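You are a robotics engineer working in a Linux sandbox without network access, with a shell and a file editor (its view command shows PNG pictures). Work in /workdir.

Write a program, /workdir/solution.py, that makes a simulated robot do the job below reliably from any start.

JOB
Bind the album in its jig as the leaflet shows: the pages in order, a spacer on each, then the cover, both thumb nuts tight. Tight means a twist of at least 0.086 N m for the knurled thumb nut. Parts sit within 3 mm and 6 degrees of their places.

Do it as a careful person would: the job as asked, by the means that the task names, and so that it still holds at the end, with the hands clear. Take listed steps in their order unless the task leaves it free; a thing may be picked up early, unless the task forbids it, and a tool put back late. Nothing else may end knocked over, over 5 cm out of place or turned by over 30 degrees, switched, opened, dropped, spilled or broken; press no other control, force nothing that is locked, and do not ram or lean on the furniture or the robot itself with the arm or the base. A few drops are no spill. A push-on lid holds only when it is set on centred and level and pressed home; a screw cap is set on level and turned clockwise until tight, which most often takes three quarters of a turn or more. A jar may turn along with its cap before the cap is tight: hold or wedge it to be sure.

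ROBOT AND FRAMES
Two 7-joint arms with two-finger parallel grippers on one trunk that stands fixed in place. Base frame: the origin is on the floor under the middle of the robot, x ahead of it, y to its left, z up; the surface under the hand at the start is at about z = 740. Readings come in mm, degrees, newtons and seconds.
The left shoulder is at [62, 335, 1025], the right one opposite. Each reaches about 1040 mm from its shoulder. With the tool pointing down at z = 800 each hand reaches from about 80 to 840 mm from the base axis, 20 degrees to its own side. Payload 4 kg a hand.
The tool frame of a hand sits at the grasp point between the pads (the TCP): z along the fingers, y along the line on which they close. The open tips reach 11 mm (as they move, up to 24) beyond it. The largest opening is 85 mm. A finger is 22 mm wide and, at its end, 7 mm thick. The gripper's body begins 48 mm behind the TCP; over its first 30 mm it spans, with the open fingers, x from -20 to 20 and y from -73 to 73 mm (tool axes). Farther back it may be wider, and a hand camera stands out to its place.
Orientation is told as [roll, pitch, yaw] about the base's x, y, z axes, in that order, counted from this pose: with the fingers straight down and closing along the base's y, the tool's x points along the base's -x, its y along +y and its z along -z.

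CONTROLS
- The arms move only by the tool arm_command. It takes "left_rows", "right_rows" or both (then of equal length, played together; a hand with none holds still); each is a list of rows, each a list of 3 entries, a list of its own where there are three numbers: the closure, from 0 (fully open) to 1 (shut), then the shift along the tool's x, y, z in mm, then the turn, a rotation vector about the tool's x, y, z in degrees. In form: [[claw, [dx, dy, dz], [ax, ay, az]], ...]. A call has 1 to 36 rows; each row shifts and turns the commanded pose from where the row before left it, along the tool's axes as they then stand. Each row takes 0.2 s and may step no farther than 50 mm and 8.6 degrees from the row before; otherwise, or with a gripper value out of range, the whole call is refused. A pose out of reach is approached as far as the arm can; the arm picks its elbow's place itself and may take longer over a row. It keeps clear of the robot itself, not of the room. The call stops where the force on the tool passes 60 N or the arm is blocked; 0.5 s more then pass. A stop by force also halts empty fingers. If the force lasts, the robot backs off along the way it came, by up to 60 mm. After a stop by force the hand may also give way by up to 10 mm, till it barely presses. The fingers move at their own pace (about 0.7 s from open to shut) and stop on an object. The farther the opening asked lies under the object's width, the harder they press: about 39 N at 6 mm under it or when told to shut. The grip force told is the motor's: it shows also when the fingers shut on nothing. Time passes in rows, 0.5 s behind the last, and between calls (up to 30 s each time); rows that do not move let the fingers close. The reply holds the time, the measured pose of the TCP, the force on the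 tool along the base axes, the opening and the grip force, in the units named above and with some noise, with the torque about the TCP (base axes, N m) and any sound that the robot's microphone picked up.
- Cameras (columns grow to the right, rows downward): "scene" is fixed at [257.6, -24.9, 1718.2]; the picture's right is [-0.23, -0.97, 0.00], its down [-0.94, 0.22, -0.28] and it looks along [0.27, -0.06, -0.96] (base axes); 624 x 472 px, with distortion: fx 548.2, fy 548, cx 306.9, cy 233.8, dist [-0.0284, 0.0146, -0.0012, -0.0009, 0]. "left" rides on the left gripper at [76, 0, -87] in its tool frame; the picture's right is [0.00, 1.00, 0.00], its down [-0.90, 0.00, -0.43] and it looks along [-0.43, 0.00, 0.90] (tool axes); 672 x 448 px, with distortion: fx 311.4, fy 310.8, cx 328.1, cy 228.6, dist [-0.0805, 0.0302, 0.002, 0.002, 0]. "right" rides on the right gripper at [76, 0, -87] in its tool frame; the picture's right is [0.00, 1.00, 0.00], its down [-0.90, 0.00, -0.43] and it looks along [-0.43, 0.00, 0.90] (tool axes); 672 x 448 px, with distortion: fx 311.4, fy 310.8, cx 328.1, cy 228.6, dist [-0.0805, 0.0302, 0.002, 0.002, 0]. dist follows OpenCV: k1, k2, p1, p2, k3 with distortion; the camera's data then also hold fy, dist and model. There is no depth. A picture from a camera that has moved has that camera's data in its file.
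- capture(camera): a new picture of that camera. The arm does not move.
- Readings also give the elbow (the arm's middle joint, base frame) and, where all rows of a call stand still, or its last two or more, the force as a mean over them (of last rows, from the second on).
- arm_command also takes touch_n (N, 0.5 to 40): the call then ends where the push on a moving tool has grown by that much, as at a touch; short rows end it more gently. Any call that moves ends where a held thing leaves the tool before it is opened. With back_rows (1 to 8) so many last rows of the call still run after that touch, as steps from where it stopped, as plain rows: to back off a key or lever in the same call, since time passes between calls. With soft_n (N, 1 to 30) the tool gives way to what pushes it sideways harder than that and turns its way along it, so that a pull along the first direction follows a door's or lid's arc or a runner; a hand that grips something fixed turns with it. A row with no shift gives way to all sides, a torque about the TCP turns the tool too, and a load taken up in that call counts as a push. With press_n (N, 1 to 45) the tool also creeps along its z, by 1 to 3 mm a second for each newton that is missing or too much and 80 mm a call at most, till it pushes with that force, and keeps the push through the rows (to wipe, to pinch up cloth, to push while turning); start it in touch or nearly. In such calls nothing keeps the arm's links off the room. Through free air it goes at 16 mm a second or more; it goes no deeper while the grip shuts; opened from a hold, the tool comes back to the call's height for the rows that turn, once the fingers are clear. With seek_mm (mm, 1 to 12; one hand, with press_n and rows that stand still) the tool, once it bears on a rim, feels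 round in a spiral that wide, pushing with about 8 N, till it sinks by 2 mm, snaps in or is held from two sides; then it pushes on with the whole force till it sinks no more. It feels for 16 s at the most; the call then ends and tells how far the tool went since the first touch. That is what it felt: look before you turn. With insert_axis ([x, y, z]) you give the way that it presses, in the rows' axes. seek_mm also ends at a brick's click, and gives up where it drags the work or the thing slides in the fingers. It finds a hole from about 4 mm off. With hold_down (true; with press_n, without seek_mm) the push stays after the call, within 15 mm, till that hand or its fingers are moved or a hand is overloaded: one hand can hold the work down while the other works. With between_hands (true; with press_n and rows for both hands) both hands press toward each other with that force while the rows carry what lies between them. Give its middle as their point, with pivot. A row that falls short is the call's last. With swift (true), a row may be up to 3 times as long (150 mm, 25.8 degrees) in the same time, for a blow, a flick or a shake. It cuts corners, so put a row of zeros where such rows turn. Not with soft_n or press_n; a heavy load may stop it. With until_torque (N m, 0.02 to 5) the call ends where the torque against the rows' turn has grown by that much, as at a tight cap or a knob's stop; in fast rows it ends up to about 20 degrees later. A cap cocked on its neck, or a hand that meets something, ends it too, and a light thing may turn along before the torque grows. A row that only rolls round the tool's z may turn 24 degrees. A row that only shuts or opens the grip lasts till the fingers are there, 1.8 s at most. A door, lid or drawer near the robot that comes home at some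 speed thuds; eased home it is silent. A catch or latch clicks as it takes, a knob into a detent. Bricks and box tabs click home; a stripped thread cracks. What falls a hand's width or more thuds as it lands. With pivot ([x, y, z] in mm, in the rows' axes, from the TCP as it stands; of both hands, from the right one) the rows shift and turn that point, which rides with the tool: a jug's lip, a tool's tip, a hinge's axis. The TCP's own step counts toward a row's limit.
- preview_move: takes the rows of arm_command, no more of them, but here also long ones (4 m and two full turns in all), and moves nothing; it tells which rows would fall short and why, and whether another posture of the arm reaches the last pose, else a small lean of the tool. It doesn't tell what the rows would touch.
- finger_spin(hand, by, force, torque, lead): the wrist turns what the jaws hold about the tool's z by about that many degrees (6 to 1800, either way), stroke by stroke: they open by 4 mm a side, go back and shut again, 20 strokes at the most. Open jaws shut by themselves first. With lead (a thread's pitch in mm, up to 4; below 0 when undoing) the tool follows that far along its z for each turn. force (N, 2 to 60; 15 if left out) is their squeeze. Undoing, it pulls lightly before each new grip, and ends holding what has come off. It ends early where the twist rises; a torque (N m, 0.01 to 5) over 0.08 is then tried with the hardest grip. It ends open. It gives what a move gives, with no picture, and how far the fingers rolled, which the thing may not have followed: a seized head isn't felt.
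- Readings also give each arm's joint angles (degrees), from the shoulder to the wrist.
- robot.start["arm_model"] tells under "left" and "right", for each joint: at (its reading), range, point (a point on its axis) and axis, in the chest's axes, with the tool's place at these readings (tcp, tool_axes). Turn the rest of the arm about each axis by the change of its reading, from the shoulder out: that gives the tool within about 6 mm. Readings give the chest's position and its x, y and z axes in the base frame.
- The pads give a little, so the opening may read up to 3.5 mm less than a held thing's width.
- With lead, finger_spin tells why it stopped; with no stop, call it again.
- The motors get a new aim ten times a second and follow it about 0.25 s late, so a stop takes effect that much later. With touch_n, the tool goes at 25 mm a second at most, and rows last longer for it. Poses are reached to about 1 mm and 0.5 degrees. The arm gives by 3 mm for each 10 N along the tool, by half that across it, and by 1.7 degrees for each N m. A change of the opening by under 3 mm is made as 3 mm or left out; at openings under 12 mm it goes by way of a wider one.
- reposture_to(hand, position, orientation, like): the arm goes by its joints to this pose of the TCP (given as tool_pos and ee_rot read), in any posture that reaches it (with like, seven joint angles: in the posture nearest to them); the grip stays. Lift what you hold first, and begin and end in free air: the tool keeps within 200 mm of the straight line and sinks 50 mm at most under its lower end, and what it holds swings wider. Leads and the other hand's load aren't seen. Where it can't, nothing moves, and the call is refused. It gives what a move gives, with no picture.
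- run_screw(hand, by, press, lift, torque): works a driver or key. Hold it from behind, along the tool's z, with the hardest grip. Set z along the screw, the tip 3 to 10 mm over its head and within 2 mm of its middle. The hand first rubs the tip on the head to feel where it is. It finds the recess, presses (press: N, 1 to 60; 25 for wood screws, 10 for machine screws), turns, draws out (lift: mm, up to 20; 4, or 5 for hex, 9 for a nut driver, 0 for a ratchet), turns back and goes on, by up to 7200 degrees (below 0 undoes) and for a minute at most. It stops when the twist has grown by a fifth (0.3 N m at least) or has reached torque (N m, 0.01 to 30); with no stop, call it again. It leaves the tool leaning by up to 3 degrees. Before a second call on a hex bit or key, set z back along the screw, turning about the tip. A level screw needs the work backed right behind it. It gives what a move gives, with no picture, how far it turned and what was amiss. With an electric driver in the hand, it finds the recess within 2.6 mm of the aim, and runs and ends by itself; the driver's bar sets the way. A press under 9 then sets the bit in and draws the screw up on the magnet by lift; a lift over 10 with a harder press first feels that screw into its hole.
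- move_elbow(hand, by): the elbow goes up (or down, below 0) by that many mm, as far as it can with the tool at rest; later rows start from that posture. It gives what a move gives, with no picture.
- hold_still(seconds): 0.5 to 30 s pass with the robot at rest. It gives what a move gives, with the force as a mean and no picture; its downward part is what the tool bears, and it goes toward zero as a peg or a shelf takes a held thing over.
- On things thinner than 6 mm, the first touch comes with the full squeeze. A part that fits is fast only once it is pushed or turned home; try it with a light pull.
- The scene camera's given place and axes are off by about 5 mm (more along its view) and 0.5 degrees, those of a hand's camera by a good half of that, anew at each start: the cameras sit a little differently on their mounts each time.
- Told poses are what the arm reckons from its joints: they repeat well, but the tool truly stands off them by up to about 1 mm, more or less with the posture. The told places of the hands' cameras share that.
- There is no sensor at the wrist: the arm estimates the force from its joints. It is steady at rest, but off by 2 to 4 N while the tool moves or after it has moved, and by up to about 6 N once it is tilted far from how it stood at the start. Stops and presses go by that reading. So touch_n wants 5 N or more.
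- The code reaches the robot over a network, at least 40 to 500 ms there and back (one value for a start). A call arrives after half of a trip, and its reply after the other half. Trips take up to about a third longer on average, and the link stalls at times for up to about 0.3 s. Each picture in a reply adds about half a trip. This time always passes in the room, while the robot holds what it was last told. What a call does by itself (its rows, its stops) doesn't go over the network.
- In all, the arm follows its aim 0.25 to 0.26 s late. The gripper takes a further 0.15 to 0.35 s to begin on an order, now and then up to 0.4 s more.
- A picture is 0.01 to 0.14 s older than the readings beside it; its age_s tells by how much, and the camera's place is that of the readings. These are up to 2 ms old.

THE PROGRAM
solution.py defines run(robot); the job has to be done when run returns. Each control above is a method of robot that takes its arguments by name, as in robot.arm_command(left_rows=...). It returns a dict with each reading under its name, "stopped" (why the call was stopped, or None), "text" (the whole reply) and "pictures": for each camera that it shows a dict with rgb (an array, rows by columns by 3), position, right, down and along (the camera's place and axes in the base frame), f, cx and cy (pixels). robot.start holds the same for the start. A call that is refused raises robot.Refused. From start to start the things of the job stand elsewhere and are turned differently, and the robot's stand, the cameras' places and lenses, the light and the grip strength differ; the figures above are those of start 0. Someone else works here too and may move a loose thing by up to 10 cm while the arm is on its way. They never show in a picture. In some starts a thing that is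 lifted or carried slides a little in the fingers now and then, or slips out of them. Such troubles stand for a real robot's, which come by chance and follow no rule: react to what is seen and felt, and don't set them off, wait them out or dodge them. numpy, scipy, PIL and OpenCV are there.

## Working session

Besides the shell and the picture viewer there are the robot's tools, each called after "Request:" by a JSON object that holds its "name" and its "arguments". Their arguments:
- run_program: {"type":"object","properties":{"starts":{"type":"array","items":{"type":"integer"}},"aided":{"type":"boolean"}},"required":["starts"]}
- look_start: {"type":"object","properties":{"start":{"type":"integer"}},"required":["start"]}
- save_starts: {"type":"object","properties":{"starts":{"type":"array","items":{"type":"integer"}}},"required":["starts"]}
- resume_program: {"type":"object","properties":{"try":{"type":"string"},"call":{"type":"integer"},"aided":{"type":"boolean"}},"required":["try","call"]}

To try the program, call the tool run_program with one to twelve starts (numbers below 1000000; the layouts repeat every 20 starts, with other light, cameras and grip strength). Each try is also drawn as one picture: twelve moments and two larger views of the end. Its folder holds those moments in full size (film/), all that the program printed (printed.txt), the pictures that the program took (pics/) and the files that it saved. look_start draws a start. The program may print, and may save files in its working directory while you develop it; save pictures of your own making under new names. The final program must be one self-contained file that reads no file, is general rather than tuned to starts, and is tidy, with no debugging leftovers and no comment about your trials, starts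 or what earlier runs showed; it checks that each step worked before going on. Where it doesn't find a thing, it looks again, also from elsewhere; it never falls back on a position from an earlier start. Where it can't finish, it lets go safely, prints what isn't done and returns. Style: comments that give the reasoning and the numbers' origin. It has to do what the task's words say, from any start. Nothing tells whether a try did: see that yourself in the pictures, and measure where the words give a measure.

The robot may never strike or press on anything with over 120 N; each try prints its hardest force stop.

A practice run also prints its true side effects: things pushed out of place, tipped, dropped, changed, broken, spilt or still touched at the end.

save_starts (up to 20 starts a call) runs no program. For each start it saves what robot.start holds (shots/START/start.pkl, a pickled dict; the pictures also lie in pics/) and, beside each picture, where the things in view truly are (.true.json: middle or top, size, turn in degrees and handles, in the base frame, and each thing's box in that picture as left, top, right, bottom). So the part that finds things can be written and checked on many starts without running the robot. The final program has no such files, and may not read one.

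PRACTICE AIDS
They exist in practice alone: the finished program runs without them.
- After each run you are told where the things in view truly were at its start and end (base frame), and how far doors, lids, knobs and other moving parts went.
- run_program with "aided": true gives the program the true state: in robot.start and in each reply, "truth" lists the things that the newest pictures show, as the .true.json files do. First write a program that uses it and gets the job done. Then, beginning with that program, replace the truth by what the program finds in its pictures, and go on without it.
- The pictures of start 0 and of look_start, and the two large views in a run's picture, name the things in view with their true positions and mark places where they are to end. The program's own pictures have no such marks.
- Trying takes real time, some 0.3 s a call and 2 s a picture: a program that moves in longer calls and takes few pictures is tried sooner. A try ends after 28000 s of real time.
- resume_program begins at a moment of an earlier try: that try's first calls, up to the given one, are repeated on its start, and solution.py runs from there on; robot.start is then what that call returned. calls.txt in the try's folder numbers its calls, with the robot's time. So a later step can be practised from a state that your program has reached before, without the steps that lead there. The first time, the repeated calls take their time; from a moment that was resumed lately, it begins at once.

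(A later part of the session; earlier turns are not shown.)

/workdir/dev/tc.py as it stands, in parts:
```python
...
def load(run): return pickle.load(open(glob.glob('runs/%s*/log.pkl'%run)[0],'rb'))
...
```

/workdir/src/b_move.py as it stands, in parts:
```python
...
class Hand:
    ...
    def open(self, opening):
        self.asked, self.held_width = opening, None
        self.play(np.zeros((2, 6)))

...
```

```bash
cd /workdir && sed -n 1,330p src/c_job.py
```

```text
# ---------------------------------------------------------------- the job

TABLE_Z = 740.0             # roughly; the jig's height is then felt
MAT_THICKNESS = 8.0
LEANS = (0, 12, 20, 28)
GRIP_UNDER = 4.0            # how far the tips go below a part that lies free
THREAD_PITCH = 0.8
NUT_ENTRY = 3.0             # a nut sinks this far onto the post before its thread takes
TIGHT = 0.17                # N m: twice what is asked, as the wrist's estimate is coarse
TRIES = 8


def on_its_side(nut):
    return 45 < tilt(nut) < 135


class Job:
    def __init__(self, robot):
        self.robot = robot
        readings = dict(robot.start)
        self.left, self.right = Hand(robot, "left", readings), Hand(robot, "right", readings)
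        self.jig = None         # on the back cover's top, midway between the posts
        self.stacked = []
        self.fastened = []      # the u of each post whose nut is tight
        self.sightings = {}     # for each shape, rough poses from the last survey
        self.last_seen = None   # where the thing now in work is believed to be
        self.failed_grips = []

    # ---- heights and places

    @property
    def mat_z(self):
        return self.jig[2, 3] - BACK_OVER_MAT

    @property
    def post_top(self):
        return self.jig[2, 3] + POST_HEIGHT

    @property
    def stack_top(self):
        return self.jig[2, 3] + sum(part.thickness for part in self.stacked)

    def in_jig(self, pose):
        return place(inverse(self.jig) @ pose)

    def near_leaflet(self, pose):
        """The leaflet rises some 200 mm behind the posts, and the camera stands out by 100."""
        return self.in_jig(pose)[0] > 70

    def bring(self, hand, goal, opening=WIDE):
        """Take an empty hand to a pose over the work, the other one out of its way."""
        other = self.left if hand is self.right else self.right
        if apart(other.pose, other.park) > 30:
            other.move(raised(other.pose, 40), other.park)
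        if not hand.calibrated and self.right.calibrated:
            self.calibrate_left()
        hand.move(goal, opening=opening)

    def rise(self, hand):
        """Straight up, till the fingers clear the posts and any nut on them."""
        lack = self.post_top + NUT_HEIGHT + 8 - tip_height(hand.pose, 0)
        if lack > 0:
            hand.move(raised(hand.pose, lack), stride=15)

    def overlook(self, hand, target, height, leans=(15, 25, 35, 45)):
        """A picture from this far above, the target in the middle of what the fingers leave free."""
        for lean in leans:
            attitude = pointing(lean=lean)
            back = height * np.tan(np.radians(lean - 11))   # that middle is 11 degrees off the tool's z
            goal = shift(*(np.array(target) + [-back, 0, height] - carry(attitude, CAMERA_IN_TOOL))) @ attitude
            if hand.reaches(goal):
                break
        self.bring(hand, goal)
        return hand.look()

    def feel_height(self, hand, spot, yaw=0.0):
        """Touch with shut fingers what should lie at spot, and give its height."""
        opening = 0.0
        goal = shift(*spot) @ raised(pointing(yaw), fingertip(opening))
        self.bring(hand, at_height(goal, max(goal[2, 3] + 15, hand.pose[2, 3] - 20)), opening)
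        hand.move(raised(goal, 8), stride=15)
        touched = hand.feel(raised(goal, -12))
        height = tip_height(hand.pose, opening)
        self.rise(hand)
        if not touched:
            raise Setback("nothing was felt where something should be")
        return height

    # ---- the jig and the cameras

    def find_jig(self):
        hand = self.right
        height = TABLE_Z + MAT_THICKNESS + BACK_OVER_MAT
        for x, y in ((560, -130), (450, 50), (620, -330), (620, 0), (420, -330)):
            view = self.overlook(hand, (x, y, height), 460, leans=(20, 35))
            for score, guess in view.search(JIG, np.array([x, y, height]), 280)[:2]:
                if score < 0.45:
                    continue
                views = []
                # Seen from three sides, an error of the camera's place circles round the true spot.
                for yaw in (0, -90, 90):
                    self.bring(hand, guess @ shift(0, -10, 72) @ pointing(yaw))
                    views.append(hand.look())
                    if len(views) == 1:
                        near, share = fit(views, JIG, guess, UPRIGHT, reaches=(10, 6, 4, 2, 1))
                        if share < 0.4:
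                            break
                        guess = at_height(near, height)
                else:
                    self.jig, share = fit(views, JIG, guess, FLAT, calibrate=True)
                    if share > 0.6:
                        # No turn about the vertical shows the camera's error in height; a touch does.
                        felt = self.feel_height(hand, carry(self.jig, JIG.middle), heading(self.jig))
                        self.jig, _ = fit(views, JIG, at_height(self.jig, felt), FLAT, calibrate=True)
                        hand.calibrated = True
                        return
                    hand.mount[:] = 0
        raise Setback("the jig was not found")

    def calibrate_left(self):
        """The jig's place is known by now, so a look at it tells how the left camera sits."""
        hand = self.left
        views = []
        for height, sideways in ((60, 0), (100, 50)):
            goals = [self.jig @ shift(0, sideways - 10, height) @ pointing(lean=lean) for lean in (*LEANS, 36)]
            hand.move(next((goal for goal in goals if hand.reaches(goal)), goals[-1]), opening=WIDE)
            views.append(hand.look())
        _, share = fit(views, JIG, self.jig, FIXED, reaches=(10, 6, 4, 2, 1, 1), calibrate=True)
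        if share < 0.45:
            hand.mount[:] = 0
            raise Setback("the left camera does not see the jig where it is")
        hand.calibrated = True

    # ---- finding loose things

    def is_spoken_for(self, shape, pose, view):
        """Is this sighting something else: the cover's brown band, a post, a nut that is done, the floor?"""
        u, v, _ = self.in_jig(pose)
        if not (-235 < u < 160 and abs(v) < 560):
            return True
        if shape is NUT:
            return any(np.hypot(u - post, v) < 22 for post in self.fastened)
        if shape is SPACER:
            beside = [view.project(carry(pose, [(along, side * 15, 0) for along in range(-50, 51, 5)]))[None] for side in (-1, 1)]
            on_band = max(view.sample(view.likeness["teal"], pixels).mean() for pixels in beside) > 0.45
            return on_band and any(apart(pose, cover) < 8 for _, cover in view.search(COVER, place(pose), 40))
        return False

    def survey(self, variant):
        """Note the rough places of all loose things, from above each half of the mat."""
        wanted = [*dict.fromkeys(LEAFLET_ORDER[len(self.stacked):]), NUT]
        found = {shape: [] for shape in wanted}
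        u, height = ((-50, 370), (-10, 300), (-110, 330))[variant % 3]
        for v in (-210, 170):
            target = carry(self.jig, (u, v, 0))
            view = self.overlook(self.right, target, height)
            for shape in wanted:
                around = target - [0, 0, 6 * (shape is NUT)]
                found[shape] += [(score, pose) for score, pose in view.search(shape, around, 330)
                                 if score > 0.4 and not self.is_spoken_for(shape, pose, view)]
        for shape, sightings in found.items():
            best = max([score for score, _ in sightings], default=0)
            # Of the convincing ones, what lies nearest to the jig comes first: it may be in the way.
            sightings.sort(key=lambda s: apart(s[1], self.jig) if s[0] > 0.75 * best and shape is SPACER else 1e4 - s[0])
            self.sightings[shape] = []
            for _, pose in sightings:
                if all(apart(pose, other) > 15 for other in self.sightings[shape]):
                    self.sightings[shape].append(pose)

    def locate(self, shape):
        """The hand to take it with, its exact pose, and the picture that showed it."""
        inspect = self.inspect_nut if shape is NUT else self.inspect_part
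        for variant in range(4):
            while self.last_seen is not None or self.sightings.get(shape):
                guess = self.sightings[shape].pop(0) if self.last_seen is None else self.last_seen
                self.last_seen = None
                # It may have been moved or have bounced: go on till it lies right under the camera.
                for _ in range(3):
                    found = inspect(shape, guess)
                    if found is None:
                        break
                    if apart(found[1], guess) < 25:
                        self.last_seen = found[1]
                        return found
                    guess = found[1]
            if variant < 3:
                self.survey(variant)
        raise Setback(f"no {shape.name} was found")

    # ---- pages, spacers and cover

    def grip_pose(self, part, lean, u=0.0, by_photo=False):
        """The tool's pose in the part's frame, and the width between the fingers."""
        low, high = PHOTO_V if by_photo else part.span(u)
        depth = 2.0 if by_photo else part.thickness + GRIP_UNDER
        corner = FINGER_HALF_WIDTH * np.sin(np.radians(lean))
        # A leaning finger holds with its lower corner, so that is brought toward the middle.
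        tips = shift(u + lean / 7, (low + high) / 2, corner - depth) @ pointing(lean=lean)
        return tips @ shift(z=-fingertip(high - low)), high - low

    def choose_hand(self, part, pose):
        """The hand and the least lean with which both the part and the posts are in reach."""
        # On a bare top, upright fingertips ride up over a 2 mm edge; a corner of theirs does not.
        on_rails = tilt(pose) < 4 and abs(pose[2, 3] - part.thickness - self.mat_z - RAIL_OVER_MAT) < 4
        least = 20 if self.near_leaflet(pose) else 0 if on_rails and not self.failed_grips else 12
        for hand, leans in ((self.right, LEANS[:3]), (self.left, LEANS), (self.right, LEANS[3:])):
            for lean in leans:
                grip, _ = self.grip_pose(part, lean)
                if lean >= least and hand.reaches(raised(pose @ grip, 55), raised(self.jig @ grip, 55)):
                    return hand, lean
        raise Setback(f"the {part.name} lies out of reach")

    def fit_part(self, view, part, guess):
        """A part that has fallen may lie at any height and aslant, so poor fits are begun again."""
        slack = (20, 20, 20, 3, 15, 15) if part.symmetric else ANYHOW   # a narrow strip hardly shows its roll
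        eye = place(view.camera())
        middle = carry(guess, part.middle)
        best = fit([view], part, guess, slack)
        for z in (self.mat_z + 3, self.mat_z + 15, self.post_top - 8):
            centre = eye + (middle - eye) * (z - eye[2]) / (middle[2] - eye[2])
            for roll, pitch in ((0, 0), (0, 12), (0, -12)) + ((22, 0), (-22, 0)) * (not part.symmetric):
                if best[1] < 0.85:
                    start = level(centre, heading(guess)) @ turn(roll, pitch) @ shift(*-part.middle)
                    best = max(best, fit([view], part, start, slack, reaches=(8, 6, 4, 2, 1, 1)), key=lambda f: f[1])
        return best

    def inspect_part(self, part, guess):
        guess = level(place(guess), heading(guess))
        hand, lean = self.choose_hand(part, guess)
        over = guess @ self.grip_pose(part, lean)[0]
        self.bring(hand, at_height(over, max(over[2, 3] + 55, self.post_top + 45)))
        view = hand.look()
        sightings = [(score, pose) for score, pose in view.search(part, carry(guess, part.middle), 125)
                     if not self.is_spoken_for(part, pose, view)]
        for _, rough in sorted(sightings, key=lambda s: apart(s[1], guess) / 300 - s[0])[:3]:
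            pose, share = self.fit_part(view, part, rough)
            if share > 0.6:
                return hand, pose, view
        return None

    def clutter(self, view, tool, opening, floor=("mat", "plate")):
        """The share of the fingers' landing places that is not bare floor."""
        spots = [(x, side * (opening / 2 + y), fingertip(opening))
                 for x in range(-12, 13, 2) for y in (-2, 1, 4, 7) for side in (-1, 1)]
        pixels = view.project(carry(tool, spots))[None]
        return 1 - np.minimum(2 * sum(view.sample(view.likeness[m], pixels) for m in floor), 1).mean()

    def close_in(self, hand, goal, width, top):
        """Lower the open fingers round a thing whose top is at this height, and grip it."""
        opening = width + 10
        hand.move(at_height(goal, hand.pose[2, 3]), opening=opening)
        hand.move(raised(goal, top + 4 - tip_height(goal, opening)), stride=15)
        if hand.feel(goal):
            if tip_height(hand.pose, opening) > top + 1.5:
                raise Setback("a finger came down on something")
            # The tips rest on what the thing lies on; a light push keeps them down as they close.
            hand.play([np.r_[hand.pose[:3, :3].T @ [0, 0, -1.2], 0, 0, 0]])
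        hand.grip(width)

    def pick_part(self, part, pose, view):
        """Grip the part where the fingers have most room, lift it, and give the hand and its pose in it."""
        hand, lean = self.choose_hand(part, pose)
        if tilt(pose) < 3:
            pose = level(place(pose), heading(pose))
        costs = {(0, True): 0.3} if part.has_photo else {}
        for u in (0, -8, 8, -16, 16, -24, 24):
            grip, width = self.grip_pose(part, lean, u)
            astride_tab = part.has_photo and 4 < abs(u - part.tab) < 28
            costs[u, False] = self.clutter(view, pose @ grip, width + 10) + abs(u) / 80 + astride_tab
        choice = min(costs, key=lambda c: costs[c] + 0.6 * self.failed_grips.count(c))
        grip, width = self.grip_pose(part, lean, *choice)
        self.failed_grips.append(choice)
        self.close_in(hand, pose @ grip, width, carry(pose, (choice[0], part.middle[1], PHOTO_HEIGHT * choice[1]))[2])
        self.failed_grips.pop()
        # The fingers have centred the part between them.
        held = inverse(hand.pose) @ pose
        held[1, 3] = inverse(grip)[1, 3]
        lowest = min(tip_height(hand.pose, width), *carry(pose, [(u, v, -part.thickness) for u in part.box[:2] for v in part.box[2:]])[:, 2])
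        hand.move(raised(hand.pose, max(self.post_top + 6 - lowest, 5)), stride=12)
        return hand, held

    def see_in_hand(self, hand, part, held):
        """The part's pose in the hand as it is now: it may have slid."""
        view = hand.look()
        guess = hand.pose @ held
        slack = (20, 20, 20, 1, 15, 15) if part.symmetric else ANYHOW
        pose, share = fit([view], part, guess, slack)
        for step in ((8, 0, 0, 0, 0, 0), (-8, 0, 0, 0, 0, 0), (0, 0, 0, 0, 10, 0), (0, 0, 0, 0, -10, 0)):
            if share < 0.8:
                pose, share = max((pose, share), fit([view], part, guess @ nudge(step), slack, reaches=(10, 6, 4, 2, 1, 1)),
                                  key=lambda f: f[1])
        if share < 0.55:
            raise Setback(f"the {part.name} is not seen in the hand")
        return inverse(hand.pose) @ pose

    def thread_on_posts(self, hand, part, held):
        width = hand.held_width
        held = self.see_in_hand(hand, part, held)
        # The chamfers on the posts take up about 1.4 mm; after a miss, spots that far off are tried.
        for du, dv in ((0, 0), (0, 0), (1.2, 0), (-1.2, 0), (0, 1.2), (0, -1.2)):
            def tool_for(underside):
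                return at_height(self.jig @ shift(du, dv), underside + part.thickness) @ inverse(held)

            hang = max(-tip_height(tool_for(0), width), 0)   # of the fingertips below the part
            hand.move(tool_for(self.post_top + hang + 4), stride=35)
            held = self.see_in_hand(hand, part, held)
            hand.move(tool_for(self.post_top + 3))
            hand.settle(tool_for(self.post_top + 3))
            # The fingertips stop short of the stack and its photo; the part slides down the rest.
            floor = self.stack_top + (PHOTO_HEIGHT if part is SPACER else 0)
            hand.feel(tool_for(floor + 1 + hang))
            if (hand.pose @ held)[2, 3] - part.thickness < self.post_top - 3:
                hand.open(width + 8)
                self.last_seen = at_height(self.jig, self.stack_top + part.thickness)
                self.rise(hand)
                return
            hand.move(raised(hand.pose, 8), stride=10)
        raise Setback(f"the {part.name} does not go over the posts")

    def stack(self, part):
        """One go at getting the part onto the posts; true once it is seen lying there."""
        hand, pose, view = self.locate(part)
        holes = carry(inverse(self.jig) @ pose, [(-POST_U, 0, 0), (POST_U, 0, 0)])
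        if np.abs(holes[:, :2] - [(-POST_U, 0), (POST_U, 0)]).max() < 3:
            seat = self.stack_top + part.thickness
            # A picture tells the height to 2 or 3 mm; in doubt, a touch pushes the part home and measures it.
            if ((tilt(pose) < 3 and abs(pose[2, 3] - seat) < 2)
                    or self.feel_height(self.right, at_height(self.jig, max(seat, pose[2, 3]))[:3, 3], heading(self.jig)) < seat + 1.5):
```

```bash
cd /workdir && sed -n 330,700p src/c_job.py; ls; ls runs 2>/dev/null | tail
```

```text
                    or self.feel_height(self.right, at_height(self.jig, max(seat, pose[2, 3]))[:3, 3], heading(self.jig)) < seat + 1.5):
                self.stacked.append(part)
                return True
        hand, held = self.pick_part(part, pose, view)
        self.thread_on_posts(hand, part, held)
        return False

    # ---- nuts

    def nut_hand(self, pose):
        for hand in (self.right, self.left):
            if hand.reaches(shift(*place(pose)) @ raised(DOWN, 75)):
                return hand
        raise Setback("a nut lies out of reach")

    def inspect_nut(self, _, guess):
        """Two pictures: one alone tells neither a nut's height nor safely whether it stands."""
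        hand = self.nut_hand(guess)
        over = level(place(guess)) @ pointing(-90 * hand.side if self.near_leaflet(guess) else 0)
        over = at_height(over, max(over[2, 3] + 60, self.post_top + 45))
        self.bring(hand, over)
        views = [hand.look()]
        sightings = [pose for score, pose in views[0].search(NUT, place(guess), 125)
                     if score > 0.4 and not self.is_spoken_for(NUT, pose, views[0])]
        if not sightings:
            return None
        hand.move(min((over @ shift(y=y) for y in (-50, 50)), key=lambda goal: np.linalg.norm(place(goal) - hand.shoulder)))
        views.append(hand.look())
        eye = place(views[0].camera())
        for rough in sorted(sightings, key=lambda pose: apart(pose, guess))[:3]:
            # Along the first camera's ray, the second one sees brass at the right height.
            heights = np.arange(self.mat_z - MAT_THICKNESS + 4, self.post_top + 10)
            ray = eye + np.outer((heights - eye[2]) / (rough[2, 3] - eye[2]), place(rough) - eye)
            disc = np.array([(x, y, 0) for x in range(-8, 9, 2) for y in range(-8, 9, 2) if np.hypot(x, y) < 9])
            brass = views[1].sample(views[1].likeness["brass"], views[1].project(ray[:, None] + disc)).mean(1)
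            centre = shift(*ray[brass.argmax()])
            fits = [fit(views, NUT, centre, (20, 20, 20, 0.01, 0.01, 0.01), reaches=(4, 3, 2, 1, 1))]
            for yaw in range(-90, 90, 30):
                fits.append(fit(views, NUT, centre @ turn(z=yaw) @ turn(y=90), (20, 20, 20, 20, 0.01, 0.01), reaches=(4, 3, 2, 1, 1)))
            pose, share = max(fits, key=lambda f: f[1] - 0.05 * on_its_side(f[0]))
            if share > 0.45:
                return hand, pose, views[0]
        return None

    def pick_nut(self, hand, pose, view):
        """Grip a nut across its knurl, lift it clear of the posts, and give its middle in the hand."""
        if on_its_side(pose):
            yaw = (np.degrees(np.arctan2(pose[1, 2], pose[0, 2])) + 90) % 180 - 90
            options, below = [(yaw, along) for along in (0, -6, 6)], NUT_RADIUS
        else:
            yaws = (-90 * hand.side, -90 * hand.side + 30) if self.near_leaflet(pose) else (0, 30, -30, 60, -60, 90)
            options, below = [(yaw, 0) for yaw in yaws], NUT_HEIGHT / 2
        width = 2 * NUT_RADIUS
        floor = ("wood", "cream") if pose[2, 3] - below < self.mat_z - MAT_THICKNESS / 2 else ("mat", "plate")

        def goal(yaw, along):
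            return shift(*place(pose)) @ raised(pointing(yaw), 2 - below + fingertip(width)) @ shift(along)

        choice = min(options, key=lambda o: self.clutter(view, goal(*o), width + 10, floor)
                     + 0.02 * options.index(o) + self.failed_grips.count(o))
        self.failed_grips.append(choice)
        self.close_in(hand, goal(*choice), width, pose[2, 3] + below)
        self.failed_grips.pop()
        held = place(inverse(hand.pose) @ pose) * [1, 0, 1]
        self.rise(hand)
        return held

    def post(self, u):
        return level(carry(self.jig, (u, 0, POST_HEIGHT)))

    def set_nut_on_post(self, u, held):
        """Lower the held nut till it has sunk over the post's tip."""
        hand = self.right
        for dx, dy in ((0, 0), (1, 0), (-1, 0), (0, 1), (0, -1), (2, 0), (-2, 0)):
            on_tip = self.post(u) @ shift(z=NUT_HEIGHT / 2) @ pointing(STROKE_YAW) @ shift(*-held) @ shift(dx, dy)
            hand.move(raised(on_tip, 4) if (dx, dy) != (0, 0) else at_height(on_tip, hand.pose[2, 3]), raised(on_tip, 4), stride=35)
            hand.settle(raised(on_tip, 4))
            hand.feel(raised(on_tip, -NUT_ENTRY - 3))
            sunk = on_tip[2, 3] - hand.pose[2, 3]
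            if sunk > NUT_ENTRY / 2:
                return self.post_top - sunk
        raise Setback("the nut does not go onto the post")

    def screw_down(self, u, foot):
        """Turn a nut whose foot stands at this height down to the cover, and tighten it."""
        hand = self.right
        width = 2 * NUT_RADIUS

        def around(yaw):
            return at_height(self.post(u), foot + 2 + fingertip(width)) @ pointing(yaw)

        # Long strokes of the wrist run it down, each begun afresh on the post's axis.
        rows = int(STROKE / 20)
        while foot - STROKE / 360 * THREAD_PITCH > self.stack_top + 0.3:
            if not hand.holding:
                hand.move(around(STROKE_YAW))
                hand.settle(around(STROKE_YAW))
                hand.grip(width, squeeze=4)
            stopped = hand.play([(0, 0, THREAD_PITCH * 20 / 360, 0, 0, 20)] * rows)
            foot -= STROKE / 360 * THREAD_PITCH
            hand.open(width + 10)
            if stopped:
                break
            hand.play([(0, 0, 0, 0, 0, -20)] * rows)
        # The wrist's own short strokes are slow, but they feel the twist well.
        for _ in range(8):
            hand.move(around(30))
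            hand.settle(around(30))
            stopped = hand.note(self.robot.finger_spin(hand=hand.name, by=180, force=18, torque=TIGHT, lead=THREAD_PITCH))
            hand.open(width + 10)
            if stopped and "torque" in stopped:
                return
            foot = max(foot - THREAD_PITCH / 2, self.stack_top)
        raise Setback("the nut does not come tight")

    def fasten(self, u):
        """One go at getting a nut tight on this post; true once it is."""
        hand, pose, view = self.locate(NUT)
        if apart(pose, self.post(u)) < 3 and not on_its_side(pose):
            foot = self.feel_height(self.right, place(pose) + [0, 0, NUT_HEIGHT / 2]) - NUT_HEIGHT
            self.right.move(at_height(self.post(u), self.right.pose[2, 3]) @ pointing(STROKE_YAW), opening=2 * NUT_RADIUS + 10)
        else:
            held = self.pick_nut(hand, pose, view)
            foot = self.set_nut_on_post(u, held)
        self.last_seen = at_height(self.post(u), foot + NUT_HEIGHT / 2)
        self.screw_down(u, foot)
        self.rise(self.right)
        # A cocked nut resists too, but it stands high.
        top = self.feel_height(self.right, place(at_height(self.post(u), self.stack_top + NUT_HEIGHT)))
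        if top > self.stack_top + NUT_HEIGHT + 1.5:
            raise Setback("the nut is not down on the cover")
        self.fastened.append(u)
        return True

    # ---- the whole

    def free_spot(self, hand):
        """A place on the bare mat in front of the row, clear of the nuts."""
        spots = [level(carry(self.jig, (-135, v, -BACK_OVER_MAT))) for v in range(-240, 241, 40)]
        others = [pose for poses in self.sightings.values() for pose in poses]
        return max((spot for spot in spots if hand.reaches(spot @ raised(DOWN, 90))),
                   key=lambda spot: min([110] + [apart(spot, other) for other in others]) - apart(spot, self.jig) / 20)

    def withdraw(self):
        """After a setback: lay down what is held, open the fingers and lift the hands."""
        for hand in (self.left, self.right):
            if hand.holding and apart(hand.pose, self.post(POST_U)) > 5 and apart(hand.pose, self.post(-POST_U)) > 5:
                self.rise(hand)
                spot = self.free_spot(hand)
                down = shift(*(place(spot) - place(hand.pose))) @ hand.pose
                down = raised(down, self.mat_z - tip_height(down, hand.held_width))
                hand.move(at_height(down, hand.pose[2, 3]), raised(down, 15))
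                hand.feel(raised(down, -3))
            if tip_height(hand.pose, 0) < self.post_top + NUT_HEIGHT + 8:
                hand.open(min(hand.reading("width") + 10, WIDE))
                self.rise(hand)

    def insist(self, step, subject):
        """Repeat a step, each time from a fresh look, till it is seen to be done."""
        self.last_seen, self.failed_grips = None, []
        for _ in range(TRIES):
            try:
                if step(subject):
                    return
            except Setback as setback:
                print(f"Trying again: {setback}")
                self.withdraw()
        raise Setback("too many tries")

    def bind(self):
        for hand in (self.left, self.right):
            hand.take_posture()
        self.find_jig()
        for part in LEAFLET_ORDER:
            self.insist(self.stack, part)
        for u in (POST_U, -POST_U):
            self.insist(self.fasten, u)


STROKE = 240.0
STROKE_YAW = 150.0


def run(robot):
    job = Job(robot)
    try:
        job.bind()
        print("The album is bound.")
    except (Setback, robot.Refused) as reason:
        print("Not done:", reason)
    job.right.move(raised(job.right.pose, 100))
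dev
mk.sh
pics
runs
shots
solution.py
src
start0
011_start2
011_start3
011_start4
011_start5
011_start6
011_start7
012_start20
013_start20
014_start20
016_start20
```

```bash
cd /workdir && ls runs/016_start20 | head -20; cut -c1-210 runs/016_start20/trace.txt | head -150; ls dev; ls runs
```

```text
calls.txt
film
film.png
log.pkl
pics
printed.txt
solution.py
trace.txt
   look 0 right [17, 5, -20, 93, 15, 67, -41]
   look 1 right [17, 44, -21, 86, 19, 53, -44]
   fit jig [519.54 -59.85 763.82  -0.    -0.01  -0.08] 0.96
   look 2 right [31, 42, 2, 87, -2, 51, -117]
   look 3 right [5, 51, -45, 85, 39, 61, 31]
   calib [520.12 -60.51 760.02   0.01  -0.01  -0.07] 0.92 [ 0.56 -2.14  2.76  0.05  0.07  0.01]
   stop right stopped in row 8 (right hand): the force on the tool changed by as much as was asked; the  [519.9, -79.8, 783.6] [-0.2, 2.6, 0.6] [-0.39, -0.06, 0.22] 0.0
48 feel_height (right [520.09 -79.51 760.02] -0.07) -> 759.58
   calib [520.12 -60.5  759.59   0.01  -0.01  -0.06] 0.92 [ 0.57 -2.29  3.1   0.06  0.06  0.01]
48 find_jig  -> None
   look 4 right [-11, -4, -21, 116, 1, 53, -11]
   look 5 right [40, 34, -36, 73, 34, 76, -78]
55 survey  -> None
55 choose_hand  -> (right 0)
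   look 6 right [-18, 41, -35, 100, 30, 48, -30]
   fit pink page [ 519.82 -278.51  760.38    0.11   -0.41    1.42] 1.00
61 inspect_part (pink page [ 520.89 -277.45  759.53    0.      0.      0.  ]) -> (right [ 519.82 -278.51  760.38    0.11   -0.41    1.42])
61 choose_hand  -> (right 0)
71 pick_part  -> (right [  -0.11  -19.     14.29 -179.9    -0.44   -0.  ])
   look 7 right [-18, 43, -34, 101, 32, 47, -30]
   fit pink page [ 520.17 -278.66  798.13    0.4    -0.18    1.54] 0.98
71 see_in_hand  -> [  -0.27  -18.98   14.04 -179.5    -0.26    0.3 ]
   look 8 right [10, 49, -32, 87, 30, 54, -52]
   fit pink page [520.28 -59.87 794.93   0.22  -0.09  -0.22] 0.96
73 see_in_hand  -> [  -0.71  -19.42   13.93 -179.38   -0.19    0.45]
84 thread_on_posts  -> None
84 stack (pink page) -> False
84 choose_hand  -> (right 0)
   look 9 right [10, 46, -33, 87, 28, 55, -51]
   fit pink page [521.06 -60.65 762.33   0.3   -0.64  -0.16] 0.93
86 inspect_part (pink page [520.12 -60.5  761.59   0.01  -0.01  -0.06]) -> (right [521.06 -60.65 762.33   0.3   -0.64  -0.16])
86 stack (pink page) -> True
86 choose_hand  -> (right 0)
   look 10 right [-4, 42, -34, 96, 29, 50, -42]
   fit spacer [ 490.1  -309.56  744.05    2.19  -13.45  -83.91] 0.81
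   fit spacer [ 486.91 -311.41  738.97    0.16  -12.42  -83.67] 0.81
   fit spacer [ 479.29 -323.67  726.75    1.65   -1.5   -90.17] 0.80
   fit spacer [ 471.39 -335.81  717.45    3.23  -36.6   -68.74] 0.67
   fit spacer [ 493.46 -305.3   749.44    5.04  -14.25  -84.68] 0.84
   fit spacer [ 479.82 -323.14  727.59    1.88   -1.88  -90.1 ] 0.79
   fit spacer [ 494.17 -309.1   754.78   18.45  -41.73  -74.23] 0.58
   fit spacer [ 490.03 -303.71  748.62    8.14  -39.11  -61.38] 0.72
   fit spacer [ 485.58 -317.02  736.84    0.34  -10.42  -84.98] 0.82
   fit spacer [ 499.75 -300.07  762.87    9.07  -45.75  -61.05] 0.58
87 inspect_part (spacer [ 521.31 -187.45  759.63    0.      0.      0.  ]) -> (right [ 493.46 -305.3   749.44    5.04  -14.25  -84.68])
87 choose_hand  -> (right 12)
   look 11 right [10, 34, -3, 105, 20, 44, -113]
   fit spacer [ 520.28 -377.75  761.2     0.08    0.17   -0.07] 0.96
92 inspect_part (spacer [ 493.46 -305.3   749.44    5.04  -14.25  -84.68]) -> (right [ 520.28 -377.75  761.2     0.08    0.17   -0.07])
92 choose_hand  -> (right 0)
   look 12 right [-28, 41, -35, 99, 30, 50, -20]
   fit spacer [ 520.59 -377.52  761.82    0.36   -1.2    -0.13] 0.97
95 inspect_part (spacer [ 520.28 -377.75  761.2     0.08    0.17   -0.07]) -> (right [ 520.59 -377.52  761.82    0.36   -1.2    -0.13])
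95 choose_hand  -> (right 0)
105 pick_part  -> (right [  -0.15    0.     17.78 -179.7    -0.36    0.31])
   look 13 right [-27, 43, -34, 100, 32, 47, -22]
   fit spacer [ 519.88 -377.43  797.61    0.24   -0.04   -0.04] 0.94
105 see_in_hand  -> [  -0.26    0.1    18.2  -179.36   -0.21    0.37]
   look 14 right [13, 49, -32, 84, 30, 55, -53]
   fit spacer [521.07 -59.98 796.6    0.37  -0.43  -0.03] 0.88
108 see_in_hand  -> [  -0.27   -0.17   17.7  -179.12   -0.21    0.99]
116 thread_on_posts  -> None
116 stack (spacer) -> False
116 choose_hand  -> (right 12)
   look 15 right [17, 40, -27, 97, 38, 42, -65]
   fit spacer [520.67 -60.34 766.63   0.15  -1.32  -0.07] 0.72
   fit spacer [520.68 -60.34 766.66   0.03  -1.33  -0.07] 0.72
   fit spacer [520.63 -60.33 766.38   0.08  -1.13  -0.06] 0.76
   fit spacer [520.67 -60.34 766.62   0.13  -1.31  -0.07] 0.72
   fit spacer [520.66 -60.34 766.53   0.1   -1.24  -0.06] 0.74
   fit spacer [520.67 -60.34 766.58   0.11  -1.27  -0.07] 0.72
   fit spacer [520.64 -60.33 766.49  -0.16  -1.22  -0.07] 0.76
   fit spacer [520.65 -60.33 766.5   -0.11  -1.23  -0.07] 0.74
   fit spacer [521.28 -60.3  775.23  -0.73  11.38  -0.01] 0.68
   fit spacer [520.67 -60.34 766.6    0.1   -1.29  -0.07] 0.74
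117 inspect_part (spacer [520.12 -60.5  764.59   0.01  -0.01  -0.06]) -> (right [520.64 -60.33 766.49  -0.16  -1.22  -0.07])
117 stack (spacer) -> True
117 choose_hand  -> (right 12)
   look 16 right [44, 61, -24, 50, 34, 67, -68]
   fit green page [520.7  214.18 760.03   0.14  -0.37  -2.07] 1.00
120 inspect_part (green page [521.31 216.55 759.63   0.     0.     0.  ]) -> (right [520.7  214.18 760.03   0.14  -0.37  -2.07])
120 choose_hand  -> (right 0)
129 pick_part  -> (right [  0.26 -23.    13.65 179.8    0.43   0.16])
   look 17 right [41, 70, -30, 35, 28, 79, -60]
   fit green page [520.39 214.25 796.61   0.55  -0.26  -2.09] 0.98
129 see_in_hand  -> [  -0.08  -22.81   14.07 -179.64   -0.46    0.09]
   look 18 right [10, 49, -32, 88, 30, 53, -52]
   fit green page [519.73 -60.03 792.81  -0.06  -0.15  -0.4 ] 0.98
132 see_in_hand  -> [   0.94  -23.49   13.54 -179.95   -0.47    0.55]
141 thread_on_posts  -> None
141 stack (green page) -> False
141 choose_hand  -> (right 12)
   look 19 right [14, 40, -28, 99, 39, 41, -63]
   fit green page [519.76 -61.08 767.88   1.11   0.49  -0.02] 0.89
142 inspect_part (green page [520.12 -60.5  766.59   0.01  -0.01  -0.06]) -> (right [519.76 -61.08 767.88   1.11   0.49  -0.02])
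142 stack (green page) -> True
142 choose_hand  -> (right 0)
   look 20 right [32, 60, -32, 54, 28, 72, -59]
   fit spacer [520.64 117.67 762.19   0.2   -1.3   -0.08] 0.97
144 inspect_part (spacer [521.31 118.55 759.63   0.     0.     0.  ]) -> (right [520.64 117.67 762.19   0.2   -1.3   -0.08])
144 choose_hand  -> (right 0)
153 pick_part  -> (right [ -0.33   0.    16.71 179.7    0.45  -0.16])
   look 21 right [32, 61, -30, 56, 28, 70, -58]
   fit spacer [520.4  117.36 798.53  -0.01  -0.23   0.08] 0.96
153 see_in_hand  -> [ -0.77  -0.37  18.17 179.69   0.18  -0.52]
   look 22 right [12, 49, -33, 85, 30, 55, -53]
   fit spacer [520.01 -60.02 796.64  -0.14  -0.26   0.05] 0.92
156 see_in_hand  -> [ -0.29   0.01  18.06 179.56   0.24  -0.87]
166 thread_on_posts  -> None
166 stack (spacer) -> False
166 choose_hand  -> (right 12)
   look 23 right [16, 40, -28, 97, 38, 43, -64]
   fit spacer [519.95 -60.86 773.07   0.07  -0.86  -0.37] 0.81
   fit spacer [519.96 -60.86 773.05   0.11  -0.84  -0.36] 0.81
   fit spacer [519.95 -60.86 773.05   0.01  -0.85  -0.37] 0.81
   fit spacer [519.94 -60.86 773.05   0.22  -0.85  -0.37] 0.81
   fit spacer [519.95 -60.86 773.07   0.01  -0.85  -0.37] 0.81
   fit spacer [519.94 -60.86 773.03  -0.03  -0.85  -0.37] 0.81
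   fit spacer [519.94 -60.86 773.06   0.06  -0.87  -0.37] 0.81
   fit spacer [519.95 -60.86 773.08   0.08  -0.87  -0.37] 0.81
   fit spacer [519.71 -60.72 775.88  -0.88   7.08  -0.68] 0.81
   fit spacer [519.95 -60.85 773.09  -0.06  -0.88  -0.37] 0.81
167 inspect_part (spacer [520.12 -60.5  769.59   0.01  -0.01  -0.06]) -> (right [519.95 -60.86 773.07   0.07  -0.86  -0.37])
   stop right stopped in row 10 (right hand): the force on the tool changed by as much as was asked; the [520.7, -60.5, 793.3] [0.0, 2.0, 0.0] [-0.36, 0.08, 0.15] 0.0
175 feel_height (right [520.12 -60.5  773.07] -0.06) -> 769.23
175 stack (spacer) -> True
175 choose_hand  -> (right 0)
   look 24 right [24, 55, -32, 68, 28, 65, -57]
   fit yellow page [519.72  67.48 760.32   0.08  -0.44   0.88] 1.00
176 inspect_part (yellow page [521.31  66.55 759.63   0.     0.     0.  ]) -> (right [519.72  67.48 760.32   0.08  -0.44   0.88])
176 choose_hand  -> (right 0)
185 pick_part  -> (right [  -0.11  -19.     15.15 -179.9     0.12    0.63])
   look 25 right [25, 56, -30, 69, 28, 63, -56]
   fit yellow page [520.19  67.28 794.95  -0.59  -0.37   0.8 ] 0.93
185 see_in_hand  -> [ -0.17 -19.04  15.79 179.61  -0.    -1.04]
   look 26 right [10, 48, -32, 87, 29, 53, -51]
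   fit yellow page [519.64 -60.49 795.16  -0.01  -0.16  -0.02] 0.92
188 see_in_hand  -> [  0.63 -18.5   15.56 179.58   0.18  -1.2 ]
196 thread_on_posts  -> None
196 stack (yellow page) -> False
196 choose_hand  -> (right 12)
   look 27 right [15, 39, -27, 99, 37, 42, -62]
   fit yellow page [519.78 -59.76 772.11  -0.34  -0.44   0.03] 0.97
197 inspect_part (yellow page [520.12 -60.5  771.59   0.01  -0.01  -0.06]) -> (right [519.78 -59.76 772.11  -0.34  -0.44   0.03])
197 stack (yellow page) -> True
197 choose_hand  -> (right 0)
   look 28 right [-29, 41, -36, 100, 30, 49, -20]
200 inspect_part (spacer [ 520.89 -378.45  759.53    0.      0.      0.  ]) -> None
200 choose_hand  -> (right 20)
205 inspect_part RAISED the right arm did not get there (out of reach)
base.py
cam.py
col.py
debug.py
e1.py
e2.py
e3.py
e4.py
e5.py
e6.py
e7.py
e8.py
e9.py
mont.py
runs
shots
src
t1.py
t2.py
t3.py
t4.py
t5.py
t6.py
tc.py
002_start9
003_start0
004_start0
005_start0
006_start20
007_start20
008_start20
009_start20
010_start20
011_start0
011_start1
011_start2
011_start3
011_start4
011_start5
011_start6
011_start7
012_start20
013_start20
014_start20
016_start20
```

```bash
cd /workdir && cut -c1-230 runs/016_start20/trace.txt | sed -n 150,290p | grep -v "fit spacer"; sed -n 165,215p runs/016_start20/calls.txt | cut -c1-220; cat runs/016_start20/printed.txt | head -30
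```

```text
205 inspect_part RAISED the right arm did not get there (out of reach)
205 stack RAISED the right arm did not get there (out of reach)
207 withdraw  -> None
   look 29 right [-8, -4, -20, 116, 2, 53, -13]
   look 30 right [41, 33, -34, 73, 33, 76, -78]
214 survey  -> None
214 choose_hand  -> (right 0)
   look 31 right [-4, 43, -35, 95, 30, 51, -42]
218 inspect_part (spacer [ 520.89 -186.45  759.53    0.      0.      0.  ]) -> (right [ 491.99 -314.78  747.6     3.96  -14.85  -83.66])
218 choose_hand  -> (right 12)
   look 32 right [9, 34, -3, 106, 20, 43, -112]
222 inspect_part (spacer [ 491.99 -314.78  747.6     3.96  -14.85  -83.66]) -> None
222 choose_hand  -> (right 20)
   look 33 right [54, 68, -20, 36, 39, 71, -72]
227 inspect_part (spacer [521.31 268.55 759.63   0.     0.     0.  ]) -> (right [520.02 270.63 761.8    0.72  -1.31  -0.13])
227 choose_hand  -> (right 20)
237 pick_part  -> (right [ -1.84   0.    19.55 177.27   0.22  31.1 ])
   look 34 right [55, 69, -19, 36, 38, 70, -72]
237 see_in_hand  -> [  -1.88   -0.15   20.68 -177.29   -0.09  -30.34]
   look 35 right [27, 38, -16, 106, 48, 30, -80]
240 see_in_hand  -> [ -2.14  -0.04  21.25 177.15   0.11  31.18]
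247 thread_on_posts  -> None
247 stack (spacer) -> False
247 choose_hand  -> (right 12)
   look 36 right [16, 40, -28, 96, 38, 44, -65]
248 inspect_part (spacer [520.12 -60.5  774.59   0.01  -0.01  -0.06]) -> (right [521.53 -60.31 784.12  -0.91  -5.84   0.03])
256 feel_height RAISED nothing was felt where something should be
256 stack RAISED nothing was felt where something should be
258 withdraw  -> None
258 choose_hand  -> (right 12)
   look 37 right [16, 39, -29, 96, 37, 45, -63]
260 inspect_part (spacer [521.53 -60.31 784.12  -0.91  -5.84   0.03]) -> (right [520.26 -60.88 774.26   0.56   1.35   0.26])
260 stack (spacer) -> True
260 choose_hand  -> (right 0)
   look 38 right [-7, 43, -35, 97, 30, 50, -40]
   fit cover [ 520.69 -185.34  760.51    0.04   -0.26   -1.12] 1.00
262 inspect_part (cover [ 520.89 -185.45  759.53    0.      0.      0.  ]) -> (right [ 520.69 -185.34  760.51    0.04   -0.26   -1.12])
262 choose_hand  -> (right 0)
272 pick_part  -> (right [ -0.87 -19.    13.46 179.8   -0.13  -0.31])
   look 39 right [-5, 44, -33, 97, 30, 48, -42]
   fit cover [ 520.83 -185.03  798.88   -0.17    0.05   -1.19] 0.97
272 see_in_hand  -> [ -0.93 -19.31  13.89 179.63  -0.01  -0.23]
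   look 40 right [10, 48, -32, 88, 30, 52, -52]
   fit cover [519.73 -60.48 796.47   0.22  -0.35  -0.29] 0.96
274 see_in_hand  -> [ -1.   -19.52  12.86 179.82  -0.01  -0.39]
280 thread_on_posts  -> None
280 stack (cover) -> False
280 choose_hand  -> (right 12)
   look 41 right [14, 39, -28, 98, 37, 42, -63]
   fit cover [520.35 -60.64 777.77   0.15   0.06   0.15] 0.93
281 inspect_part (cover [520.12 -60.5  777.59   0.01  -0.01  -0.06]) -> (right [520.35 -60.64 777.77   0.15   0.06   0.15])
281 stack (cover) -> True
   look 42 right [-18, 33, -36, 116, 30, 39, -37]
   look 43 right [-25, 33, -36, 116, 30, 40, -30]
   fit nut [ 433.55 -273.38  751.09    0.      0.      0.  ] 0.65
   fit nut [ 435.49 -274.59  756.78   74.54   65.74  -74.54] 0.47
   fit nut [ 434.24 -274.53  754.34   49.46   79.8   -49.46] 0.46
   fit nut [ 433.86 -274.18  753.     18.86   88.56  -18.86] 0.44
   fit nut [ 432.06 -273.12  749.27    2.75   89.97   -2.75] 0.51
   fit nut [ 432.43 -273.02  750.12  -24.07   87.64   24.07] 0.47
   fit nut [ 434.54 -273.99  753.45  -49.89   79.61   49.89] 0.53
285 inspect_nut (nut [ 433.89 -274.45  753.53    0.      0.      0.  ]) -> (right [ 433.55 -273.38  751.09    0.      0.      0.  ])
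295 pick_nut  -> [ 0.15 -0.   20.91]
304 set_nut_on_post  -> 779.48
346 screw_down RAISED the right arm did not get there (out of reach)
346 fasten RAISED the right arm did not get there (out of reach)
349 withdraw  -> None
351 inspect_nut RAISED the right arm did not get there (out of reach)
351 fasten RAISED the right arm did not get there (out of reach)
353 withdraw  -> None
354 inspect_nut RAISED the right arm did not get there (out of reach)
354 fasten RAISED the right arm did not get there (out of reach)
356 withdraw  -> None
357 inspect_nut RAISED the right arm did not get there (out of reach)
357 fasten RAISED the right arm did not get there (out of reach)
357 withdraw  -> None
358 inspect_nut RAISED the right arm did not get there (out of reach)
358 fasten RAISED the right arm did not get there (out of reach)
358 withdraw  -> None
359 inspect_nut RAISED the right arm did not get there (out of reach)
359 fasten RAISED the right arm did not get there (out of reach)
359 withdraw  -> None
360 inspect_nut RAISED the right arm did not get there (out of reach)
360 fasten RAISED the right arm did not get there (out of reach)
360 withdraw  -> None
360 survey RAISED the right arm did not get there (out of reach)
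360 fasten RAISED the right arm did not get there (out of reach)
360 withdraw  -> None
real s 345.7291715145111
165 271.8 s capture
166 273.6 s arm_command
167 273.9 s capture
168 275.2 s arm_command
169 276.9 s arm_command
170 278.4 s arm_command
171 279.8 s arm_command
172 281.0 s arm_command
173 281.3 s capture
174 283.6 s arm_command
175 283.8 s capture
176 285.2 s arm_command
177 285.5 s capture
178 287.7 s arm_command
179 289.3 s arm_command
180 291.5 s arm_command
181 293.2 s arm_command
182 294.7 s arm_command
183 299.3 s arm_command
184 300.2 s arm_command
185 301.2 s arm_command
186 302.1 s arm_command
187 303.9 s arm_command
188 307.8 s arm_command
189 309.5 s arm_command
190 313.6 s arm_command
191 314.6 s arm_command
192 316.4 s arm_command
193 320.3 s arm_command
194 321.8 s arm_command
195 325.8 s arm_command
196 329.6 s arm_command
197 330.6 s arm_command
198 331.8 s arm_command
199 332.7 s arm_command
200 342.5 s finger_spin
201 343.7 s arm_command
202 346.4 s arm_command
203 348.0 s arm_command
204 349.1 s arm_command
205 350.6 s arm_command
206 351.8 s arm_command
207 352.7 s arm_command
208 353.6 s arm_command
209 354.8 s arm_command
210 355.8 s arm_command
211 356.7 s arm_command
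212 357.6 s arm_command
213 358.6 s arm_command
214 359.5 s arm_command
215 360.5 s arm_command
Trying again: the right arm did not get there (out of reach)
Trying again: nothing was felt where something should be
Trying again: the right arm did not get there (out of reach)
Trying again: the right arm did not get there (out of reach)
Trying again: the right arm did not get there (out of reach)
Trying again: the right arm did not get there (out of reach)
Trying again: the right arm did not get there (out of reach)
Trying again: the right arm did not get there (out of reach)
Trying again: the right arm did not get there (out of reach)
Trying again: the right arm did not get there (out of reach)
Not done: too many tries
Traceback (most recent call last):
  File "solution.py", line 1188, in run
    try: _run(robot)
         ~~~~^^^^^^^
  File "solution.py", line 1138, in run
    job.right.move(raised(job.right.pose, 100))
    ~~~~~~~~~~~~~~^^^^^^^^^^^^^^^^^^^^^^^^^^^^^
  File "solution.py", line 585, in move
    raise Setback(f"the {self.name} arm did not get there ({stopped or 'out of reach'})")
<run_path>.Setback: the right arm did not get there (out of reach)
```

```bash
cd /workdir && python3 -c "
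import pickle,pprint
S=pickle.load(open('shots/0/start.pkl','rb'))
print(S.keys())
pprint.pprint(S['arm_model'],width=200)
print({k:v for k,v in S['pictures']['right'].items() if k!='rgb'})
print({k:v for k,v in S['pictures']['scene'].items() if k!='rgb'})
"; cat shots/9/pics/000_scene.true.json | head -c 3000; ls runs/002_start9/pics | head -50
```

```text
dict_keys(['stopped', 'text', 't', 'left_tool_pos', 'left_ee_rot', 'left_ft_force', 'left_moment', 'left_width', 'left_grip_force', 'left_joint angles', 'left_elbow', 'right_tool_pos', 'right_ee_rot', 'right_ft_force', 'right_moment', 'right_width', 'right_grip_force', 'right_joint angles', 'right_elbow', 'chest position', 'chest axes', 'pictures', 'arm_model'])
{'left': {'at': [16.24, 21.89, -23.54, 72.84, 8.59, 86.98, 141.24],
          'axis': [[0.0, 0.0, -1.0], [0.2796, 0.9601, 0.0], [0.3579, -0.1042, 0.9279], [0.6122, 0.7766, -0.1489], [0.7793, -0.6245, -0.0528], [0.6254, 0.7803, 0.0003], [0.0001, 0.0003, -1.0]],
          'point': [[60.0, 330.0, -128.4], [61.5, 335.2, 0.0], [138.6, 319.4, 195.2], [210.0, 292.5, 391.4], [368.5, 157.4, 381.3], [450.9, 91.1, 375.7], [450.8, 91.0, 208.3]],
          'range': [[-175.0, 175.0], [-126.0, 126.0], [-175.0, 175.0], [2.0, 145.0], [-175.0, 175.0], [-117.0, 117.0], [-175.0, 175.0]],
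          'slides': [False, False, False, False, False, False, False],
          'tcp': [450.9, 91.0, 66.2],
          'tool_axes': [[-1.0, -0.0009, -0.0001], [-0.0009, 1.0, 0.0003], [0.0001, 0.0003, -1.0]]},
 'right': {'at': [24.95, 31.56, 52.0, 79.31, -24.7, 80.83, -153.27],
           'axis': [[0.0, 0.0, 1.0], [-0.4218, 0.9067, 0.0], [-0.4745, -0.2208, -0.8521], [0.3491, 0.8415, -0.4124], [-0.8821, 0.4436, 0.1585], [0.4493, 0.8934, 0.0002], [-0.0009, 0.0002, 1.0]],
           'point': [[60.0, -330.0, -128.4], [62.3, -334.9, 0.0], [164.8, -294.2, 179.3], [266.8, -242.4, 355.9], [452.9, -329.5, 320.2], [546.4, -376.3, 303.5], [546.7, -376.2, 136.0]],
           'range': [[-175.0, 175.0], [-126.0, 126.0], [-175.0, 175.0], [2.0, 145.0], [-175.0, 175.0], [-117.0, 117.0], [-175.0, 175.0]],
           'slides': [False, False, False, False, False, False, False],
           'tcp': [546.8, -376.2, -6.0],
           'tool_axes': [[-1.0, -0.0005, -0.0009], [-0.0005, 1.0, -0.0002], [0.0009, -0.0002, -1.0]]}}
{'position': array([ 470.8, -375.9, 1105.4]), 'right': array([-0.0015,  1.    ,  0.0019]), 'down': array([9.020e-01, 5.000e-04, 4.318e-01]), 'along': array([ 0.4318,  0.0024, -0.902 ]), 'f': 311.4, 'cx': 328.1, 'cy': 228.6, 'fy': 310.8, 'dist': array([-0.0805,  0.0302,  0.002 ,  0.002 ,  0.    ]), 'model': 'radial', 'age_s': 0.09}
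{'position': array([ 257.6,  -24.9, 1718.2]), 'right': array([-0.2278, -0.9737,  0.    ]), 'down': array([-0.9351,  0.2187, -0.2788]), 'along': array([ 0.2715, -0.0635, -0.9604]), 'f': 548.2, 'cx': 306.9, 'cy': 233.8, 'fy': 548.0, 'dist': array([-0.0284,  0.0146, -0.0012, -0.0009,  0.    ]), 'model': 'radial', 'age_s': 0.097}
{"time_s": 0.0, "things": [{"name": "pink album page", "centre": [520.0, -352.0, 760.0], "size": [62.0, 116.0, 5.0], "yaw": -88.0, "tilt": 0, "foot_top_z": [758.0, 763.0], "box": [400, 182, 450, 251]}, {"name": "spacer strip", "centre": [520.0, 67.0, 759.0], "size": [16.0, 112.0, 3.0], "yaw": -90.0, "tilt": 0, "foot_top_z": [758.0, 761.0], "box": [171, 230, 190, 296]}, {"name": "green album page", "centre": [520.0, 141.0, 760.0], "size": [62.0, 116.0, 5.0], "yaw": -92.0, "tilt": 0, "foot_top_z": [758.0, 763.0], "box": [114, 236, 154, 308]}, {"name": "spacer strip", "centre": [520.0, 220.0, 759.0], "size": [16.0, 112.0, 3.0], "yaw": -90.0, "tilt": 0, "foot_top_z": [758.0, 761.0], "box": [79, 247, 95, 314]}, {"name": "yellow album page", "centre": [520.0, -6.0, 760.0], "size": [62.0, 116.0, 5.0], "yaw": -89.0, "tilt": 0, "foot_top_z": [758.0, 763.0], "box": [200, 219, 248, 291]}, {"name": "spacer strip", "centre": [520.0, -428.0, 759.0], "size": [16.0, 112.0, 3.0], "yaw": -90.0, "tilt": 0, "foot_top_z": [758.0, 761.0], "box": [457, 177, 485, 239]}, {"name": "front cover", "centre": [520.0, -255.0, 759.0], "size": [54.0, 116.0, 3.0], "yaw": -91.0, "tilt": 0, "foot_top_z": [758.0, 761.0], "box": [349, 192, 395, 261]}, {"name": "knurled thumb nut", "centre": [407.0, -436.0, 754.0], "size": [18.0, 18.0, 12.0], "yaw": -164.0, "tilt": 0, "foot_top_z": [748.0, 760.0], "box": [488, 263, 500, 275]}, {"name": "knurled thumb nut", "centre": [306.0, -225.0, 749.0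], "size": [18.0, 18.0, 12.0], "yaw": -86.0, "tilt": 90, "foot_top_z": [737.0, 760.0], "box": [377, 352, 390, 362]}, {"name": "back cover", "centre": [520.0, -130.0, 771.0], "size": [54.0, 116.0, 29.0], "yaw": -90.0, "tilt": 0, "foot_top_z": [757.0, 786.0], "box": [276, 205, 321, 276]}, {"name": "album leaflet", "centre": [789.0, -112.0, 873.0], "size": [420.0, 193.0, 265.0], "yaw": -84.0, "tilt": 0, "foot_top_z": [740.0, 1005.0], "box": [94, -8, 386, 185]}, {"name": "album project board", "centre": [480.0, -130.0, 750.0], "size": [800.0, 330.0, 20.0], "yaw": -90.0, "tilt": 0, "foot_top_z": [740.0, 760.0], "box": [55, 140, 563, 414]}]}000_left.json
000_left.png
000_right.json
000_right.png
000_scene.json
000_scene.png
```

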